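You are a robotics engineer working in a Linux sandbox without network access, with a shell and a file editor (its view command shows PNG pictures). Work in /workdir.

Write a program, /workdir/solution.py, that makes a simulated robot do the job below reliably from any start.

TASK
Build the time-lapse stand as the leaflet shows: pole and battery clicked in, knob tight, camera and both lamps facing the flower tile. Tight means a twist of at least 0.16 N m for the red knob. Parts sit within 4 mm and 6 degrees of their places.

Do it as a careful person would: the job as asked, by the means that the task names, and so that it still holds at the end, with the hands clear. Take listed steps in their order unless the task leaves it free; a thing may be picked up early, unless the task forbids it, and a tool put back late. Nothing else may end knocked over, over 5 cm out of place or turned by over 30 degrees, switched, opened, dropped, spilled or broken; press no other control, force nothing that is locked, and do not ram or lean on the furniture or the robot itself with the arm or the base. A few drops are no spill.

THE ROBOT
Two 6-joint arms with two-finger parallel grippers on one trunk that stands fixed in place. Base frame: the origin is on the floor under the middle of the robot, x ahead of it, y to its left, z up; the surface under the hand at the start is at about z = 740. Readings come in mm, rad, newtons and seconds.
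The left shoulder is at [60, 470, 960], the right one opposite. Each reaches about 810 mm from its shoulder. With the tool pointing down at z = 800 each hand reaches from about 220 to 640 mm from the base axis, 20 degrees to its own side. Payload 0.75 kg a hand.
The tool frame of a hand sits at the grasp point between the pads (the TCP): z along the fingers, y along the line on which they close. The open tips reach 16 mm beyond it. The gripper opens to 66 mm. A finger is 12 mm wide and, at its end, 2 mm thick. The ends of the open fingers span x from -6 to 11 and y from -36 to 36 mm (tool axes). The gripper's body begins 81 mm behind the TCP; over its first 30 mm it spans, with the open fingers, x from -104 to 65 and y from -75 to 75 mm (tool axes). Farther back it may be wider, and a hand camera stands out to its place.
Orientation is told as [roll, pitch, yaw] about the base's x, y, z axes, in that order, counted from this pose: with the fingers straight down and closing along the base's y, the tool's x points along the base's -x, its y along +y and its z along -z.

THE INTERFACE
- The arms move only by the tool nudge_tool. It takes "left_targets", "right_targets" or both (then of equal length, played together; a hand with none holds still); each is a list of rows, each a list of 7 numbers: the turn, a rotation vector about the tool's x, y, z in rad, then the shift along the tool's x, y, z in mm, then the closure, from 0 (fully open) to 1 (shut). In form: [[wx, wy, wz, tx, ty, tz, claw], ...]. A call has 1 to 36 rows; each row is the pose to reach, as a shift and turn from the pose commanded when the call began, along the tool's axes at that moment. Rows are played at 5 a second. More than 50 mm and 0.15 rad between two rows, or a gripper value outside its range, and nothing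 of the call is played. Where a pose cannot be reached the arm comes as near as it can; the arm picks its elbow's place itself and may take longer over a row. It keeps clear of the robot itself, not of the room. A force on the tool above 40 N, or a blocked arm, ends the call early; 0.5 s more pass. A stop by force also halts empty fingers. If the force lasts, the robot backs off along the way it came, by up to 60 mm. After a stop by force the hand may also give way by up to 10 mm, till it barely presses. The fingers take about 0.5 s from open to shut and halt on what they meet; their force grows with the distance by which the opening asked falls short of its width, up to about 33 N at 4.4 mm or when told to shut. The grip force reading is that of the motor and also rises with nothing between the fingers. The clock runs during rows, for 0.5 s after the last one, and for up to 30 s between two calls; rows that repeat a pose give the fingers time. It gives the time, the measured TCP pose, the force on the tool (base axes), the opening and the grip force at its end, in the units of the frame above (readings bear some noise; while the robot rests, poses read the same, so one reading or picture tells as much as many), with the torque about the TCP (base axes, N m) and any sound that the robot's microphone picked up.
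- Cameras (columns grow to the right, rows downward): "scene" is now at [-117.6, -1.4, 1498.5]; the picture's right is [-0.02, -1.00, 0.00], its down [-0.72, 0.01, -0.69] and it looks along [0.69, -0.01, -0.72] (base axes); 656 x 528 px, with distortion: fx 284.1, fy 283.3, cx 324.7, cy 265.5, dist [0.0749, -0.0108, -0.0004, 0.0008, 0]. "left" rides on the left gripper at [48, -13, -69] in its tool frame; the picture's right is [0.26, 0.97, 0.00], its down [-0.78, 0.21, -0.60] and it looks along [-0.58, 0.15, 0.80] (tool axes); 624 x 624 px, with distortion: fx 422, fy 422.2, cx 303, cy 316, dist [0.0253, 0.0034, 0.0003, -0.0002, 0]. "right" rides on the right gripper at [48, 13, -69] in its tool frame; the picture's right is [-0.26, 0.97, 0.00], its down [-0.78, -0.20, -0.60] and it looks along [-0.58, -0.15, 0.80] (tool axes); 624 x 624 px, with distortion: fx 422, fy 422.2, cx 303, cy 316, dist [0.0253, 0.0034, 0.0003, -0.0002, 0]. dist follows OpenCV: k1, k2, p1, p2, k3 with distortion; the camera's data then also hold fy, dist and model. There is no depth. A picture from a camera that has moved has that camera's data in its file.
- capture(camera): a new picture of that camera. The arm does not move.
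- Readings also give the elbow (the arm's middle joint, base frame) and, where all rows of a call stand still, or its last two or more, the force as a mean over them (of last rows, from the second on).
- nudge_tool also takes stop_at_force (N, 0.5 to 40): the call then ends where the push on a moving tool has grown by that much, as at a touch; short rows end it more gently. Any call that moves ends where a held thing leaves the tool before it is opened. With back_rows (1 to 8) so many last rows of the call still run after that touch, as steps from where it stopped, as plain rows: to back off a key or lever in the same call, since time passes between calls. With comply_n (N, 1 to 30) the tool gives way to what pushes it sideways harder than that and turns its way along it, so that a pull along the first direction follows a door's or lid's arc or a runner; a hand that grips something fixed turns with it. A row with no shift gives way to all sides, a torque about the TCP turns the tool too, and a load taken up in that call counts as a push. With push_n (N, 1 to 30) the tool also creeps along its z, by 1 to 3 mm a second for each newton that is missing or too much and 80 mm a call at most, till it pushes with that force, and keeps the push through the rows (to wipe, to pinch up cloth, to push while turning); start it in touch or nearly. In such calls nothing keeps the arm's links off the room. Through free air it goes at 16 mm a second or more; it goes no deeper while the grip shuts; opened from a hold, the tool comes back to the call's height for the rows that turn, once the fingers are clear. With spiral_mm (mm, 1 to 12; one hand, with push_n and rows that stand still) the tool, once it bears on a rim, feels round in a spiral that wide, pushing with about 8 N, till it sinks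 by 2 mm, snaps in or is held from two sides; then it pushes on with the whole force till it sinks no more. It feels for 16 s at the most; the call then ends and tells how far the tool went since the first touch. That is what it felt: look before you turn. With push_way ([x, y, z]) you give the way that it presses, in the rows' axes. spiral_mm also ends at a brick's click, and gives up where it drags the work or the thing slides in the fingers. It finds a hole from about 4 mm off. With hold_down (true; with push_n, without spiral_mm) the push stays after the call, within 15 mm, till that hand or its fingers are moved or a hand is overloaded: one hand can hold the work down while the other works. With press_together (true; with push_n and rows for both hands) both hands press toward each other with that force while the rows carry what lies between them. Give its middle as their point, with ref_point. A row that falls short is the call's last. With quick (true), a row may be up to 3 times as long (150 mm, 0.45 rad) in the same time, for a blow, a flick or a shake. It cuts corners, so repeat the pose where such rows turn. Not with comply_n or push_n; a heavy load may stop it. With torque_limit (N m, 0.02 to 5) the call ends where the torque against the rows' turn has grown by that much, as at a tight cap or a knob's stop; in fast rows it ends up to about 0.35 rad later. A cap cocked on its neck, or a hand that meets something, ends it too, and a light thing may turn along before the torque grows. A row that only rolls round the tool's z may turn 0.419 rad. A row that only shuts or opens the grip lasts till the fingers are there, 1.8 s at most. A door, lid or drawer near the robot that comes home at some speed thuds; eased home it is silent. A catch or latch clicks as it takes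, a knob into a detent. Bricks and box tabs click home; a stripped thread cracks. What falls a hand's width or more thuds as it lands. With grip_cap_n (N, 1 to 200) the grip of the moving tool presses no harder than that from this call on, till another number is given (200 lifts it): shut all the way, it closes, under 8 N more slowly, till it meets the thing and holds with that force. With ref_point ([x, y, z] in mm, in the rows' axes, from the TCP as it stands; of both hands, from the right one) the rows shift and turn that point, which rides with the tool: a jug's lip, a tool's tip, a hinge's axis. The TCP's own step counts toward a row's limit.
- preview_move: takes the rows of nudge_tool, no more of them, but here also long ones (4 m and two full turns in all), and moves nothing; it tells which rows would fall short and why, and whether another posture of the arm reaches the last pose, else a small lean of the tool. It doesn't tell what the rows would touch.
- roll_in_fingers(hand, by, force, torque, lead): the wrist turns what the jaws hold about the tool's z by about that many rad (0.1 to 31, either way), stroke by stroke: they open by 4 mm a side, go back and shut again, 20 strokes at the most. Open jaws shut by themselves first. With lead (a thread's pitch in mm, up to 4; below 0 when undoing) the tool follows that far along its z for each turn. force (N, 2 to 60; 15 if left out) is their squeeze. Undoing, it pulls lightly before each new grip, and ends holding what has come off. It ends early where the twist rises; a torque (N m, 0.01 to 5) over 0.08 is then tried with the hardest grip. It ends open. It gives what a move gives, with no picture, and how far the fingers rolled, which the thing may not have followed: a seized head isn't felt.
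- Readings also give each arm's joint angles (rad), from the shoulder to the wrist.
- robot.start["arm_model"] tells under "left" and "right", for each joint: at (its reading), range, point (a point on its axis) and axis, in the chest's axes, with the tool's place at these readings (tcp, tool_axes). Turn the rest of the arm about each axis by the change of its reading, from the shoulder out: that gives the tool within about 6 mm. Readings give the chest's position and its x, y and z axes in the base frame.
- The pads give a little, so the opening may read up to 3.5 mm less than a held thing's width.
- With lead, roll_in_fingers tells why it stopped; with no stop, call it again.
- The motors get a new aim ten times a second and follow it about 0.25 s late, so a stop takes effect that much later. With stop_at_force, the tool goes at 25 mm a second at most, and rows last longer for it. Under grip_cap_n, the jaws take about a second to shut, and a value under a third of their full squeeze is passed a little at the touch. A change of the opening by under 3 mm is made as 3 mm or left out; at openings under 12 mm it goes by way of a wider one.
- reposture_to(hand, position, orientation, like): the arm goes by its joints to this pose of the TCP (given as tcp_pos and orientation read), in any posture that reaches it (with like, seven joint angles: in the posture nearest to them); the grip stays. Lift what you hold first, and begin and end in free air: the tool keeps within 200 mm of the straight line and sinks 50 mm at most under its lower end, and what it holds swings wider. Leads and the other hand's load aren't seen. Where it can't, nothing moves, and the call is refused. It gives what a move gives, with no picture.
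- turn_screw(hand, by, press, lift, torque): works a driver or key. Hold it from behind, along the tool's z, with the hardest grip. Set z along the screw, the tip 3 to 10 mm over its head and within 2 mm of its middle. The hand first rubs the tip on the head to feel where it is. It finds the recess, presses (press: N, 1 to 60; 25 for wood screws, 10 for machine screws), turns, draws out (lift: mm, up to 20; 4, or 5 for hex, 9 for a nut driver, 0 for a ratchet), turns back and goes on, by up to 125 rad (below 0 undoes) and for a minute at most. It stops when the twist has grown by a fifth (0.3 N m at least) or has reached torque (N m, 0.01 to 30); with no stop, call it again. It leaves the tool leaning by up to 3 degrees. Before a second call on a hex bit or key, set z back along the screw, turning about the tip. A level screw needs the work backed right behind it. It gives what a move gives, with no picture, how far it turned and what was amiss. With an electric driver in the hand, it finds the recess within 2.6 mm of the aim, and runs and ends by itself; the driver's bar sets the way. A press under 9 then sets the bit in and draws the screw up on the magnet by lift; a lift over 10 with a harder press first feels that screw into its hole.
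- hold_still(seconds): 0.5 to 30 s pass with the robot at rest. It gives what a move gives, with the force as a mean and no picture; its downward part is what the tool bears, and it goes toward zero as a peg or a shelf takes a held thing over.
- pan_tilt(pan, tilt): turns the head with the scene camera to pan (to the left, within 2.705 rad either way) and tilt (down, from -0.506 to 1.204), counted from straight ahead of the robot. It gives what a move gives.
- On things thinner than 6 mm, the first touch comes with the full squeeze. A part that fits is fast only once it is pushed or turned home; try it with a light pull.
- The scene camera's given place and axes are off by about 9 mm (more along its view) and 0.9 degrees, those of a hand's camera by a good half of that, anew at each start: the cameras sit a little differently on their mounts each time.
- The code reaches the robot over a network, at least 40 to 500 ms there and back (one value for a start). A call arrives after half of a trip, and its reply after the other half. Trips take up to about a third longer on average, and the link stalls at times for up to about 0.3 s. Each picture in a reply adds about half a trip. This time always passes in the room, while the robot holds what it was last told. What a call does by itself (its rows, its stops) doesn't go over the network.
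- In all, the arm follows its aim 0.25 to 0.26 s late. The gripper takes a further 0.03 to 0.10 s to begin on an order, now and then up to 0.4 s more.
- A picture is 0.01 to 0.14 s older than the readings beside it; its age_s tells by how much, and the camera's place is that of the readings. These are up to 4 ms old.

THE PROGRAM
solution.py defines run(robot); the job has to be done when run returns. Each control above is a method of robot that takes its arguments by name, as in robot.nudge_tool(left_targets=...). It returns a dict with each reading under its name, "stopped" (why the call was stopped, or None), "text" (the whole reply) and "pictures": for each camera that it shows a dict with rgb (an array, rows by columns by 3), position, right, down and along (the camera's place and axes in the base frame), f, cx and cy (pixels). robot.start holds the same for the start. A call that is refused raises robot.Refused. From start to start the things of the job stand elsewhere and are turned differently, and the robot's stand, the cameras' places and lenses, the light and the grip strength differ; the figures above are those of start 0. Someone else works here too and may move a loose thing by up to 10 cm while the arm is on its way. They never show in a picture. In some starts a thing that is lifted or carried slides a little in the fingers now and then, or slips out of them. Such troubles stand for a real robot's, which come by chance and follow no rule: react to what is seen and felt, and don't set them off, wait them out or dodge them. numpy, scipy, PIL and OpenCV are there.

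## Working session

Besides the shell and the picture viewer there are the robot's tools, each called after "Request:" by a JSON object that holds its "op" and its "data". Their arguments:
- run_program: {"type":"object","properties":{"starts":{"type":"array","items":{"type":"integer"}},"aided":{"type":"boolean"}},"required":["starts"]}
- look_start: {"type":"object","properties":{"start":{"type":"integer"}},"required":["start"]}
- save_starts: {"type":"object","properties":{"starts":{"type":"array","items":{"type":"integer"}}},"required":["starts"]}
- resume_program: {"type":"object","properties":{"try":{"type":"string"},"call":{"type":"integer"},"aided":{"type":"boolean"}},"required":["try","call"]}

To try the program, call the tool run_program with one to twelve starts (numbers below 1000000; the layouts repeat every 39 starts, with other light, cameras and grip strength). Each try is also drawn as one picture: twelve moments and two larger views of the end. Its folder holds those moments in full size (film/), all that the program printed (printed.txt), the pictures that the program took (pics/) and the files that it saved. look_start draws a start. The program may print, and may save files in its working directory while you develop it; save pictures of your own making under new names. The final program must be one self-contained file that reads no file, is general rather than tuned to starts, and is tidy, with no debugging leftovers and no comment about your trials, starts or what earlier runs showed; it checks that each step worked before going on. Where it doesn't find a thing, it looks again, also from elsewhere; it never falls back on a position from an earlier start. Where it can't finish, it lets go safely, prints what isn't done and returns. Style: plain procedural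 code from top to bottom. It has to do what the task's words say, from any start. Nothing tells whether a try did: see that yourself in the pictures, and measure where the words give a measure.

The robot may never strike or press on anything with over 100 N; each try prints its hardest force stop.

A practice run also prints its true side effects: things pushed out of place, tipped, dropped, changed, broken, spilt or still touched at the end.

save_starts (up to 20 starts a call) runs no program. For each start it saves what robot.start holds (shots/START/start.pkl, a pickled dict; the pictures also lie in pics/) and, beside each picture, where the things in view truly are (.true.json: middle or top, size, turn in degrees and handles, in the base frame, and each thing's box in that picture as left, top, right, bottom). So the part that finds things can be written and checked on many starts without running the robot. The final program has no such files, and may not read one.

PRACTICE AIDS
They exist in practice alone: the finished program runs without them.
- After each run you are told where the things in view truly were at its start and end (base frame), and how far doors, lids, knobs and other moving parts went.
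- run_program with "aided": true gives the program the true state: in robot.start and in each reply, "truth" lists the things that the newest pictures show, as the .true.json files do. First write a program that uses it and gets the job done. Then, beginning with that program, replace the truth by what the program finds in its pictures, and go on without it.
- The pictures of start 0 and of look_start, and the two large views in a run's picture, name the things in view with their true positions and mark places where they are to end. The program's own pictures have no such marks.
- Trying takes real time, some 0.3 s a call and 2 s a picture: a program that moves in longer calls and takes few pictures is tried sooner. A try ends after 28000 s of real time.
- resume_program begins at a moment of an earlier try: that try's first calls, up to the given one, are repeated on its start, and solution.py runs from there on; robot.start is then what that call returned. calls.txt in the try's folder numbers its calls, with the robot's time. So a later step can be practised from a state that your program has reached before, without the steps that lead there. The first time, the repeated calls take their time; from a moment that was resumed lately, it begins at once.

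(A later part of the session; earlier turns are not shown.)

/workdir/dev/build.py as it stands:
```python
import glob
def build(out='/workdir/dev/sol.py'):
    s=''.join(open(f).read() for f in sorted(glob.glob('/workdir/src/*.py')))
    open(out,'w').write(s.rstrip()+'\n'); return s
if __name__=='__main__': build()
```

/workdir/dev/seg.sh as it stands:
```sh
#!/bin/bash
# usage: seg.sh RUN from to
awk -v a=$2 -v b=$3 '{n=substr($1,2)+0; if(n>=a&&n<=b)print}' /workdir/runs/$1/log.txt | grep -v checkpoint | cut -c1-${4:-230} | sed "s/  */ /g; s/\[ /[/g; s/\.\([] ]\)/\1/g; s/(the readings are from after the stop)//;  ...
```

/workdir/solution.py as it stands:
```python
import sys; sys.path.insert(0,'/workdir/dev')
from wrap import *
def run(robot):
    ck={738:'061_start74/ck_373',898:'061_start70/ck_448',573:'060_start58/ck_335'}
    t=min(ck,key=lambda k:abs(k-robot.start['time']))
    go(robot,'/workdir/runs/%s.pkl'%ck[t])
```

```bash
cd /workdir; for r in 063_start74 064_start70; do echo "== $r"; awk '/sunk/&&!n{n=1} n&&k<8{print;k++}' runs/$r/log.txt | grep -v travel| sed "s/  */ /g" | cut -c1-200; echo ...; awk '/DONE camera/{p=1} p{print} /DONE weight/{p=0}' runs/$r/log.txt | grep -v -E "travel|settle" | sed "s/  */ /g" | cut -c1-200; done; echo; dev/seg.sh 061_start70 172 200 200 | grep -v travel
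```

```text
== 063_start74
[390] sunk {} -0.9 [ 0. 0.1 0.4 -0.3 0.8 0.9] [-3.6 -3.7 1.4] [0. 0. 0.] [0. 0. 0.]
[391] nudge_tool {'push_n': 2, 'spiral_mm': 3} | the right went: [0.1, -3.2, -2.3] / stopped in row 2 (right hand): it sank and bears again, or is held from two sides; 
[391] stud [ 0.1 -3.2 -2.7] [5.6 4.2 6.7]
[394] stroke 1 59.69 [-0.1 1. -0.1] [-6.5 -7.3 1.8] [0.22, 0.07, 0.12] 32.7
[401] seen knob 0.9 79 [-0. 0. -0.1 -0.4 0.8 0.3]
[402] settle [-0.1 -0.1 -0. -0.3 -0. 2.5] [0.6 0. 2.3]
[403] settle [-0. -0.2 -0. 0.6 -0.2 0.6] [0.3 0.4 3.2]
...
[897] DONE camera [442. 58. 912.] yaw 10 tilt 0
[897] checkpoint 897 cpu 9 wall 621 sim 1497
[901] plan weight [423. 253. 756.] yaw 36 tilt 1 10.06 l w38 z20 44>45 to [468. -97.]S
[903] seen weight 0.9 111 [-0.2 0.5 -0. 0.4 -0.1 -0.4]
[906] closed left 38 37.2 [ 0. -0. 0.3 -0.9 0.6 1.8]
[908] grip weight 0.95 103 [ 0. 0. -0. 0.6 -0.1 -0.9]
[911] grip weight 0.92 103 [-0. 0.1 0. 0. -0. -0. ]
[911] holder boom 0.91 42 [-0.1 -0. -1.8 2. -0.9 -0.5]
[915] hover 1 [ 0. 0.2 -0. -0.7 -0.5 0.4]
[916] sunk {} 28.4 [ -0.8 -0.3 -0.1 0.9 -0.2 -28.4] [-1.3 2.4 5.4] [0. 0. 0.] [0. 0. 0.]
[919] grip weight 0.0 0 [-0. -0. 0. -0. 0.1 -0. ]
[919] in? [ -0.1 0.9 0. -0.2 -1.3 -28.1]
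[920] pressed weight False 0.02
[924] holder boom 0.95 25 [ 0. -0. -0.1 0.4 -0.5 0. ]
[924] sits? weight 0.0 0.0 0.0
[924] checkpoint 924 cpu 13 wall 668 sim 1545
[929] holder boom 0.83 111 [-0. 0. -0.3 0. 0.7 -0.4]
[929] sits? weight 0.93 0.93 77.4
[929] sits weight 0.93 77 [-0. -1.1 0. -0.6 -0.2 2.4]
[929] DONE weight [469. -98. 919.] yaw 70 tilt 0
== 064_start70
[465] sunk {} 2.4 [ 0.2 0.1 0.1 0.3 0.7 -2.4] [-2.7 6. -0.9] [0. 0. 0.] [0. 0. 0.]
[468] stroke 1 59.81 [ 0.7 0.5 -0.1] [-9.3 11.3 1.1] [0.03, -0.24, 0.14] 32.5
[476] seen knob 0.88 80 [-0.1 -0. -0.1 0.5 -1.4 -0. ]
[477] settle [ 0.3 -0.4 -0.1 -0.7 1.2 3.7] [-7. -7.2 -1. ]
[478] settle [ 0.1 -0. -0.2 -0.5 0.7 2.2] [3.9 2.8 2.7]
[479] settle [-0.2 0.3 -0. -0.6 -0.1 -2.4] [0.9 1.2 3.5]
[480] settle [ 0.4 -0.3 -0. 0.8 1. 1.2] [-3.6 -4.6 0.3]
...
[880] DONE camera [304. -19. 912.] yaw -89 tilt 0
[880] checkpoint 880 cpu 9 wall 1140 sim 1603
[884] plan weight [403. 277. 756.] yaw -20 tilt 0 9.1 l w38 z20 37>37 to [461. -17.]S
[886] seen weight 0.88 111 [ 0.1 -0.2 0.3 -0.3 1. -1. ]
[890] closed left 38 35.6 [-0.3 -0.1 -0.1 -0.4 0.5 -0.3]
[892] grip weight 0.87 100 [ 0. 0.1 -0. -0.5 -0. -0.5]
[895] grip weight 0.95 100 [ 0. -0.1 -0. 0.1 -0. -0.2]
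[895] holder boom None
[897] holder boom 0.79 92 [-0.1 -0.1 0. 1.3 -0.7 -1.8]
[904] hover 2 [ 0.1 0. -0.1 -0.6 0.2 -1. ]
[905] sunk {} -4.7 [ 0.2 -0.6 0.1 1.6 -0. 4.7] [-5.6 8.9 0.7] [0. 0. 0.] [0. 0. 0.]
[906] nudge_tool {'push_n': 2, 'spiral_mm': 3} | the left went: [-2.1, 4.2, -26.4] / stopped in row 2 (left hand): it sank and bears again, or is held from two sides; 
[906] sunk {'spiral_mm': 3} 21.5 [ -1. 0.3 1.2 -4.3 -1.2 -21.5] [-6.3 10.8 -3. ]
[909] grip weight 0.82 25 [ -0. 16. 0. -12.8 0.1 9.2]
[909] in? [-17. 0.2 1.4 -4.8 9. -21.2]
[911] grip weight 0.98 92 [ 0. -20. -0. 17.1 -0. -1. ]
[911] holder boom None
[913] holder boom 0.75 203 [ 0.2 -0.3 1.2 3.1 0.3 -1.7]
[916] hover 0 [-0.4 -0.1 -0.2 0.6 0.1 3.2]
[917] sunk {} -1.1 [-0.4 -0.8 -0.1 -0.5 -0.8 1.1] [ 8.1 -15.5 3.8] [-0.5 0. 0. ] [ 0.8 -0. 0. ]
[921] grip weight 0.97 99 [-0. -2.4 0. 0.8 -0. -0.2]
[921] holder boom 0.9 44 [ 0.1 -0.2 -0.5 2.9 4. 1.1]
[923] hover 0 [-0.3 -0. -0.3 -0.6 -0.9 2.5]
[924] sunk {} -1.1 [-0.7 -0.5 -0.1 -0.3 2. 1.1] [ 9.2 -14.4 4. ] [-0.5 1. 0. ] [ 0.8 -0.4 0. ]
[926] TROUBLE the left arm cannot follow a straight line there
[928] TROUBLE the left arm cannot follow a straight line there
[930] TROUBLE the left arm cannot follow a straight line there
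[932] TROUBLE the left arm cannot follow a straight line there
[937] grip weight 0.66 98 [-0. -2.8 0. 3.3 -0. 3.9]
[941] put down weight [ 0. 0. 0.2 -0.6 0.8 4.7]
[946] checkpoint 946 cpu 13 wall 1272 sim 1717
[950] plan weight [520. 101. 750.] yaw -107 tilt 0 9.71 l w38 z20 37>37 to [457. -17.]S
[952] last fit 0.79 0.17 112.68
[952] TROUBLE the weight is not where it was
[956] checkpoint 956 cpu 31 wall 1306 sim 1750
[960] plan weight [520. 101. 750.] yaw -107 tilt 1 10.8 l w38 z20 36>37 to [459. -17.]S
[962] seen weight 0.69 112 [ 0.1 -0.7 0.1 0.1 1. -0.7]
[966] closed left 38 37.2 [-0.1 -0. 0.2 0.1 1. -0.8]
[968] grip weight 0.93 110 [-0. 0. 0. 0.1 -0. -0.4]
[971] grip weight 0.97 110 [ 0. -0.1 -0. -0.2 -0. 0.4]
[971] holder boom None
[973] holder boom 0.85 92 [ 0. -0.1 0.2 1.3 0.3 -2.1]
[980] hover 2 [-0. -0. 0.1 -1.1 -0.3 -1.2]
[981] sunk {} -0.4 [ 0.2 -0.8 -0.2 3.3 0.6 0.4] [-1.8 3.7 2.6] [0. 0. 0.] [0. 0. 0.]
[982] nudge_tool {'push_n': 2, 'spiral_mm': 3} | the left went: [-4.1, -0.9, -18.7] / stopped in row 2 (left hand): it sank and bears again, or is held from two sides; 
[982] sunk {'spiral_mm': 3} 18.0 [ -0.1 0.3 0.7 0.7 -1.2 -18. ] [-7.4 15.5 -4.9]
[985] grip weight 0.9 33 [ 0. 3.7 -0. -1.1 0.1 -0. ]
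[985] in? [ -3.4 -1.5 0.9 0.9 -1.7 -18.8]
[986] press [-0. -0. -2.] [-7.3 12.3 1. ] [-0.1, -0.31, -0.14] [ 0.1 0.1 -0. 0.4 0.2 -0.5]
[987] press [-0. -0. -5.] [ 3.5 -4.6 6.8] [-0.14, -0.08, -0.02] [ 0.2 0.3 0.5 -0.1 0.6 -6.9]
[988] press [-0. -0. -9.] [ 2.1 -5.1 15.7] [0.04, 0.03, 0.12] [-0.2 -0.2 0.2 -0.4 0.2 -8.6]
[989] pressed weight False 1.04
[993] holder boom 0.84 25 [ 0. 0. -0.5 0.5 1.2 0.3]
[993] sits? weight 0.93 0.84 34.0
[993] sits weight 0.93 34 [ 0.2 0.3 -0. 0. 0.3 0.2]
[993] DONE weight [459. -17. 919.] yaw -119 tilt 0

[175] hover 2 [0.1 0.2 0.1 0.1 0.6 -2.5]
[176] sunk {} 2.1 [-0.9 -0.6 -0 1.6 -2.7 -2.1] [-7.1 8.6 4.8] [0 0 0] [0 0 0]
[177] nudge_tool {'push_n': 2, 'spiral_mm': 3} | the left went: [-0.3, -0.9, -1.4]
[177] sunk {'spiral_mm': 3} 3.3 [-0.2 1.3 0.2 -3.4 -1.1 -3.3] [5.7 -6.2 3.4]
[180] grip battery 0.91 74 [0 1.2 0 -0.2 0.1 0.5]
[180] in? [-0.1 2.8 -0 -6.2 0.3 -3.4]
[181] press [-0 -0 -6] [-1.2 3.5 11.2] [-0.48, -0.06, 0.03] [0 0.1 0.2 1.5 2 -0.5]
[182] press [-0 -0 -12] [-0.5 3.2 16.6] [-0.17, -0.12, 0.02] [0.4 0.5 0.1 1.5 4.2 -5.2]
[183] press [-0 -0 -18] [-11.4 17.3 26.2] [-0.46, -0.19, 0.16] [0.3 0.6 0.1 1.8 4.1 -5.4]
[184] press [-0 -0 -24] [-2.3 7.9 33.8] [-0.09, 0.07, -0.25] [0.2 0.6 0.1 2 3.9 -5.6]
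[185] press [-0 -0 -29] [-0.2 5.8 36.3] [-0.07, 0.09, -0.18] [0.1 0.5 0.1 2.1 4.1 -5.7]
[186] nudge_tool {} | stopped in row 3 (left hand): the force on the tool passed its limit at 40 N ; 
[186] press [-0 -0 -33] [3.7 -2.6 0.7] [0.13, 0.07, -0.11] [-0.1 0.5 -0.2 1.6 3.8 -5.4]
[188] pressed battery False 3.24
[192] holder base 0.96 295 [0 -0 -0 -0 0.1 -0.3]
[192] sits? battery 0.96 0.7 75.1
[192] sits battery 0.96 75 [0.2 2.2 0.2 -2.8 0.1 6.4]
[197] lights 0 battery [410 -96 782] yaw 91 tilt 14
[197] plan battery [410 -96 782] yaw 91 tilt 14 4.19 r w26 z30 1>14 to [410 -93]S
[200] seen battery 0.97 75 [0.4 -0.2 -0.3 0.5 -0.2 1.1]
```

```bash
cd /workdir && ls && wc -l src/*.py && cat src/80*.py
```

```text
dev
pics
runs
shots
solution.py
src
start0
   118 src/10_geometry.py
   161 src/20_shapes.py
   217 src/30_arms.py
   144 src/40_paths.py
   211 src/50_vision.py
   280 src/60_finding.py
    49 src/62_calibrate.py
   146 src/64_survey.py
    90 src/66_tracking.py
   185 src/70_planning.py
    96 src/72_places.py
   276 src/80_handling.py
   128 src/85_walking.py
    91 src/87_screwing.py
   136 src/90_steps.py
    88 src/95_main.py
  2416 total


# ---------------------------------------------------------------- picking up and putting down

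def between_pads(grip, grasp):
    """The nearest pose in the tool's frame at which a thing has its faces flat on the pads."""
    return twist(untwist(grip @ grasp) * [0, 1, 0, 1, 0, 1]) @ inv(grasp)


def measure_grip(arm, view):
    """Measures how the held thing sits in the fingers, where it may have slid. Tells whether it was found there."""
    shape, shapes, start = arm.held.shape, blockers(view, [arm.held]), between_pads(arm.grip, arm.grasp)
    fixed = changed(view, pose=arm.mount, pivot=arm.mount[:3, 3], slack=1e-9 * np.eye(6))

    def refine(M):
        return fit(shape, M, [fixed], [0.003, 0.06, 0.003, 2, 0.25, 2], shapes=shapes)

    best = refine(start)
    P, along = sharp_edges(shape, inv(arm.mount) @ start, view, shapes)
    if best.score < 0.8 and len(P):
        steps = np.arange(-15, 15.1, 1.5)
        slips = twist(grid([0], np.arange(-0.42, 0.43, 0.035), [0], steps, [0], steps)) @ start
        match = edge_match(view, P, along, inv(arm.mount) @ slips)
        for result in map(refine, slips[np.argsort(-match)[[0, 3, 12]]]):
            best = result if result.score > best.score + 0.04 else best
    trace('grip', arm.held.name, round(best.score, 2), int(best.amount), untwist(best.pose @ inv(arm.grip)))
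    slip = untwist(best.pose @ inv(arm.grip))
    if best.score > (0.5 if norm(slip[:3]) < 0.1 and norm(slip[3:]) < 5 else 0.68) and best.amount > 15:
        arm.grip, arm.held.pose = best.pose, tool_pose(arm) @ best.pose
        return True
    return False


def close_on(arm, thing, index, lean=EYE):
    """Closes the fingers on a thing, after a last look at it. Gives its pose in the tool's frame."""
    grasps = grasps_of(thing)
    G, width = grasps.poses[index], grasps.widths[index]
    travel(arm, solve(arm, thing.pose @ lean @ G @ shift(-STAND_OFF * Z))[0])
    result = remeasure(thing, [snapshot(arm)], (0.04, 2.0))
    if result is None:
        trace('last fit', job.last_fit)
        raise Trouble('the %s is not where it was' % thing.name)
    seen = result.parts[0].pose @ lean
    trace('seen', thing.name, round(result.score, 2), int(result.amount), untwist(seen @ inv(thing.pose), middle(thing)))
    place_at(thing, result.pose)
    M, P, extra = seen @ G, apply(inv(G), thing.shape.points), 15 * norm(rotvec(lean))
    short = min(TIP + 5 - P[np.abs(P[:, 0] - PAD_X) < 12, 2].min(initial=5), STAND_OFF - 8)
    arm.claw = 1 - gape(width + extra) / OPEN
    settle(arm, M @ shift(-short * Z), 1.5, 3.0, -8 * M[:3, 2], 4)
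    miss = settle(arm, M, 1.3, 1.8, -8 * M[:3, 2], 3)
    if norm(miss[3:]) > 6:
        raise Trouble('the fingers do not get round the %s' % thing.name)
    grip = inv(tool_pose(arm)) @ seen
    set_opening(arm, 0)
    trace('closed', arm.name, width, arm.opening, miss)
    if not -4.5 < arm.opening - width < 2.5 + extra:
        raise Trouble('the fingers did not close on the %s' % thing.name)
    return between_pads(grip, G)


def holding(arm):
    if arm.held is None:
        raise Trouble('a part slipped out of the %s hand' % arm.name)
    return arm.held


def take(arm, thing, index, lean):
    arm.grip = close_on(arm, thing, index, lean)
    arm.held, arm.grasp, thing.seat = thing, grasps_of(thing).poses[index], None
    glide(arm, shift(LIFT * Z) @ arm.goal, step=6.0)
    holding(arm)
    measure_grip(arm, snapshot(arm))


def let_go(arm):
    """Opens the fingers and draws the hand back, leaning it outwards if the arm is too short for that."""
    arm.held = None
    set_opening(arm, gape(arm.opening + 1))
    back = arm.goal @ shift(-STAND_OFF * Z)
    axis = unit(np.cross(back[:3, 2], back[:3, 3] - arm.shoulder))
    leant = twist(np.outer(np.arange(0, 0.4, 0.02), np.r_[axis, 0, 0, 0]), back[:3, 3]) @ back
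    glide(arm, leant[np.minimum(solve(arm, leant)[1], -0.05).argmax()], step=8.0)
    set_opening(arm, OPEN)


def grasp_index(arm):
    return norm(grasps_of(arm.held).poses - arm.grasp).sum(1).argmin()


def tool_for(arm, M):
    """The tool's pose that brings the held thing to M."""
    return M @ inv(arm.grip)


def put_down(arm, place):
    travel(arm, solve(arm, tool_for(arm, shift(30 * Z) @ place.pose))[0])
    holding(arm)
    measure_grip(arm, snapshot(arm))
    settle(arm, tool_for(arm, shift(7 * Z) @ place.pose), 3.0, 3.0, 6 * Z, 2)
    push_down(arm, 2, 1.2)
    relax(arm, afresh=True)
    thing = holding(arm)
    trace('put down', thing.name, untwist(thing.pose @ inv(place.pose), middle(thing)))
    let_go(arm)
    thing.moves += 1
    thing.pose = shift((middle(thing) - apply(place.pose, thing.shape.middle)) * [1, 1, 0]) @ place.pose


def sight_holder(holder, view):
    """The pose of what is to hold a part, as this view shows it; or None."""
    root = root_of(holder)
    result = remeasure(root, [view])
    if result is not None and result.score > 0.75:
        place_at(root, result.pose)
    if holder is not root:
        was, fits = holder.pose, []
        for swing in (0, -0.04, 0.04):
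            holder.pose = was @ turn(Z, swing)
            fits.append(measure(holder, [view], (0.02, 1.5)))
        holder.pose, result = was, max(filter(None, fits), key=lambda f: f.score, default=None)
    trace('holder', holder.name, result and (round(result.score, 2), int(result.amount), untwist(result.parts[0].pose @ inv(holder.pose), middle(holder))))
    return result.parts[0].pose if result is not None and result.amount > 20 else None


def hover(arm, rim):
    """Brings the held thing to rest just over the pose at which it meets the rim of its place."""
    low = tool_for(arm, shift(5 * Z) @ rim)
    high = run_up(arm, low, 11 * Z)
    for _ in range(6):
        glide(arm, high, between(high, low, 3)[1], learn=0.6)
        glide(arm, low, learn=0.5)
        miss = miss_at(arm, low, arm.grip[:3, 3])
        if norm(miss[3:5]) < 1.2:
            break
    trace('hover', _, miss)


def sight_rim(arm, place, attempt):
    """Holds the thing over its place and measures both. Gives the pose at which it would meet the rim, or None."""
    holder, rim = place.holder, shift(place.depth * Z) @ place.local
    above = tool_for(arm, shift(25 * Z) @ holder.pose @ rim)
    if attempt and norm(above[:3, 3] - arm.goal[:3, 3]) < 70:
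        glide(arm, shift((above - arm.goal)[2, 3] * Z) @ arm.goal, above, step=8.0)
    else:
        travel(arm, solve(arm, above)[0])
    thing, view = holding(arm), snapshot(arm)
    if not measure_grip(arm, view) and attempt % 2:
        raise Trouble('the %s is not seen in the fingers' % thing.name)
    seen = sight_holder(holder, view)
    if seen is None:
        seen = sight_holder(holder, look(arm, apply(holder.pose, place.local[:3, 3]), 260))
        if seen is None:
            park(arm)
            inspect(root_of(holder))
            return None
        travel(arm, solve(arm, tool_for(arm, shift(25 * Z) @ seen @ rim))[0])
    return seen @ rim


def insert(arm, place):
    """Slides the held thing into its place, and presses it home if it has a catch. It is still held afterwards.

    Each touch on the rim makes that spot less likely to be the opening, and tells how the hand drifts on its way down.
    """
    thing, caught = arm.held, arm.held.name in CATCHES
    enough = 3.2 if caught and place.depth < 15 else min(0.8 * place.depth, 8)
    spots = grid(np.arange(-4, 4.1, 0.5), np.arange(-4, 4.1, 0.5), [0])
    odds, drift = np.exp(-0.5 * (norm(spots) / 1.6) ** 2), np.zeros(3)
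    for attempt in range(10):
        holding(arm)
        rim = sight_rim(arm, place, attempt)
        if rim is None:
            continue
        aim = spots[odds.argmax()]
        hover(arm, shift(aim - drift) @ rim)
        push_down(arm, 2, 1.5 + place.depth / 16)
        landed = (holding(arm).pose - rim)[:3, 3]
        trace('sunk', {}, round(-landed[2], 1), np.r_[untwist(thing.pose @ inv(rim))[:3], landed], arm.force, aim, drift)
        drift += 0.5 * np.clip(landed - aim, -3, 3) * [1, 1, 0]
        odds *= 1 - 0.8 * np.exp(-0.5 * norm((spots - landed)[:, :2]) ** 2)
        if thing.name == 'knob':
            if onto_stud(arm, landed):
                return start_thread(arm)
            continue
        for options in ({'spiral_mm': 3}, {}):
            if (rim - holding(arm).pose)[2, 3] < enough and (attempt % 3 == 0 or landed[2] < -4):
                push_down(arm, 2, 0.4 if options else 1.5 + place.depth / 16, **options)
                trace('sunk', options, round((rim - thing.pose)[2, 3], 1), untwist(inv(rim) @ thing.pose), arm.force)
        relax(arm, afresh=True)
        if not thing.clicked:
            if (rim - holding(arm).pose)[2, 3] < enough:
                continue
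            measure_grip(arm, snapshot(arm))
            trace('in?', untwist(inv(rim) @ thing.pose))
            if (rim - thing.pose)[2, 3] < enough - 2 or tilt(thing.pose) > 0.12:
                continue
        press(arm, thing, rim[2, 3] - place.depth + 1.5)
        trace('pressed', thing.name, thing.clicked, place.depth - rim[2, 3] + holding(arm).pose[2, 3])
        if thing.clicked or (rim - holding(arm).pose)[2, 3] > place.depth - 4:
            return
    raise Trouble('the %s would not go into its place' % thing.name)


def press(arm, thing, height=0.0):
    """Presses a gripped thing down till it is this low. One with a catch is pressed, then rocked, till it clicks."""
    M, caught = tool_pose(arm), thing.name in CATCHES
    loads = [[-force * Z] * 2 for force in ((6, 12, 18, 24, 29, 33) if caught else (2, 5, 9))]
    loads += [[side * level(angle) - 33 * Z for angle in LOBES.repeat(2)] for side in (3, 6) if caught]
    for forces in loads:
        if thing.clicked or arm.opening < 5 or (not caught and thing.pose[2, 3] < height):
            break
        q = solve(arm, shift((tool_pose(arm) - M)[2, 3] * Z) @ M)[0]
        stopped = play(arm, [bent_by(arm, q, force) for force in forces], 5.0)
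        trace('press', forces[-1], arm.force, job.reading[arm.name + '_moment'], untwist(tool_pose(arm) @ inv(M), arm.goal[:3, 3]))
        if stopped:
            break
    relax(arm)


def sits_in(thing, place, views):
    """Whether the thing has clicked in or one of these views shows it in its place. If so, it is noted as built in."""
    local = place.local
    across, angle = (4.5, 0.09) if thing.name == 'boom' else (2.5, 0.055)
    seen = thing.clicked
    for view in views:
        holder = sight_holder(place.holder, view)
        if holder is not None and not seen:
            was, thing.pose = thing.pose, holder @ local
            result, thing.pose = measure(thing, [view], (0.04, 2.0)), was
            trace('sits?', thing.name, job.last_fit)
            if result is not None:
                miss = untwist(inv(holder @ local) @ result.parts[0].pose)
                trace('sits', thing.name, round(result.score, 2), int(result.amount), miss)
                turned = norm(miss[:2] if thing.name == 'weight' else miss[:3])
                seen = norm(miss[3:5]) < across and abs(miss[5]) < 3.3 and turned < angle
        if seen:
            thing.seat, thing.pose = place.holder, place.holder.pose @ local
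            return True
    return False


def make_move(thing, move):
    """Takes a thing and puts it down or in. Tells whether it is then seen to sit in a socket."""
    arm, place = move.arm, move.place
    take(arm, thing, move.grasp, move.lean)
    if place.holder is None:
        put_down(arm, place)
        return False
    insert(arm, place)
    let_go(arm)
    if thing.name == 'knob':
        thing.seat = place.holder
        return True
    return sits_in(thing, place, [snapshot(arm)])


def drop_off(arm):
    """After a failure: puts down what the hand holds, or opens it, and brings it into free air."""
    relax(arm, afresh=True)
    if arm.held is None or arm.held.clicked:
        if free_at(arm, arm.q[None])[0] < 15:
            let_go(arm)
        return
    thing = arm.held
    if free_at(arm, arm.q[None])[0] < 15:
        glide(arm, shift(LIFT * Z) @ arm.goal, step=6.0)
    for ways in (STEADY[thing.name], [EYE]):
        places = free_places(holding(arm), 500, ways=ways)
        tools = tool_for(arm, np.array([p.pose for p in places]))
        costs = reach_cost(arm, tools)[0] + norm(tools[:, :3, 3] - arm.goal[:3, 3]) / 200 + [p.cost for p in places]
        costs += NEVER * (tools[:, 2, 2] > -0.35)
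        for i in np.argsort(costs)[:60]:
            held_there = tools[i] @ inv(arm.grasp)
            if costs[i] + room_cost(arm, thing, held_there, np.array([grasp_index(arm)]))[0] < NEVER:
                return put_down(arm, places[i])
    raise Trouble('there is no place to put the %s down' % thing.name)
```

```bash
cd /workdir && grep -h " grip " runs/06[01]_*/printed.txt | head -20; grep -h "grip " runs/0{58,59,60,61,63,64}_*/printed.txt | wc -l; cat dev/ed.py; cat dev/final.py
```

```text
0
def ed(name,*pairs):
    import glob
    p=glob.glob('/workdir/src/'+name+'*')[0] if name[0].isdigit() else '/workdir/'+name; s=open(p).read()
    for a,b in zip(pairs[::2],pairs[1::2]):
        if isinstance(a,tuple):
            i=s.index(a[0]); j=s.index(a[1],i) if a[1] else len(s); s=s[:i]+b+s[j:]
        else:
            assert s.count(a)==1,(name,s.count(a),a); s=s.replace(a,b)
    open(p,'w').write(s)
"""assemble the self-contained solution.py from src, without the development traces"""
import re,ast,sys; sys.path.insert(0,'/workdir/dev')
from build import build
s=build()
s=s.replace("def trace(*values):\n    job.robot.trace(*values)\n","")
s=''.join(l for l in s.splitlines(True) if not re.match(r'\s*(trace\(|job\.last_fit)',l))
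s=s.replace("    finish(survey)\n\n\ndef finish(survey):\n","")
s=re.sub(r'\n{4,}','\n\n\n',s)
s=re.sub(r'([^\n])\n{1,2}(# -{20,} )',r'\1\n\n\n\2',s)
assert 'trace' not in s and 'last_fit' not in s and 'finish(' not in s
tree=ast.parse(s)
loads=[n.id for n in ast.walk(tree) if isinstance(n,ast.Name) and isinstance(n.ctx,ast.Load)]
for n in tree.body:
    names=[n.name] if isinstance(n,(ast.FunctionDef,ast.ClassDef)) else [x.id for t in getattr(n,'targets',[]) for x in ast.walk(t) if isinstance(x,ast.Name)]
    for x in names:
        if x not in loads and x!='run': print('unused',x)
    if isinstance(n,ast.FunctionDef):
        L={x.id for x in ast.walk(n) if isinstance(x,ast.Name) and isinstance(x.ctx,ast.Load)}
        S={x.id for x in ast.walk(n) if isinstance(x,ast.Name) and isinstance(x.ctx,ast.Store)}|{a.arg for a in n.args.args}
        if S-L-{'_'}: print('unused in',n.name,S-L-{'_'})
import builtins
known={x.id for x in ast.walk(tree) if isinstance(x,ast.Name) and isinstance(x.ctx,ast.Store)}|{x.name for x in ast.walk(tree) if isinstance(x,(ast.FunctionDef,ast.ClassDef,ast.ExceptHandler))}|{x.arg for x in ast.walk(tree) if isinstance(x,ast.arg)}|set(dir(builtins))|{'np','cv2','re','suppress','least_squares','Rotation'}
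if set(loads)-known: print('UNDEFINED',set(loads)-known)
for i,l in enumerate(s.splitlines(),1):
    if len(l)>120: print(i,len(l),l.strip()[:200])
out=sys.argv[1] if len(sys.argv)>1 else '/workdir/dev/final_solution.py'
open(out,'w').write(s); print(len(s.splitlines()),'lines ->',out)
```

```bash
cd /workdir && ls runs | tail -12; ls runs/061_start70; grep -h "grip" runs/061_start70/printed.txt | head -10
```

```text
060_start64
061_start65
061_start66
061_start67
061_start70
061_start72
061_start74
061_start75
061_start76
062_start74
063_start74
064_start70
calls.txt
ck_131.pkl
ck_155.pkl
ck_192.pkl
ck_225.pkl
ck_251.pkl
ck_289.pkl
ck_315.pkl
ck_335.pkl
ck_363.pkl
ck_394.pkl
ck_409.pkl
ck_448.pkl
ck_875.pkl
ck_903.pkl
ck_946.pkl
ck_973.pkl
film
film.png
log.txt
pics
printed.txt
solution.py
```

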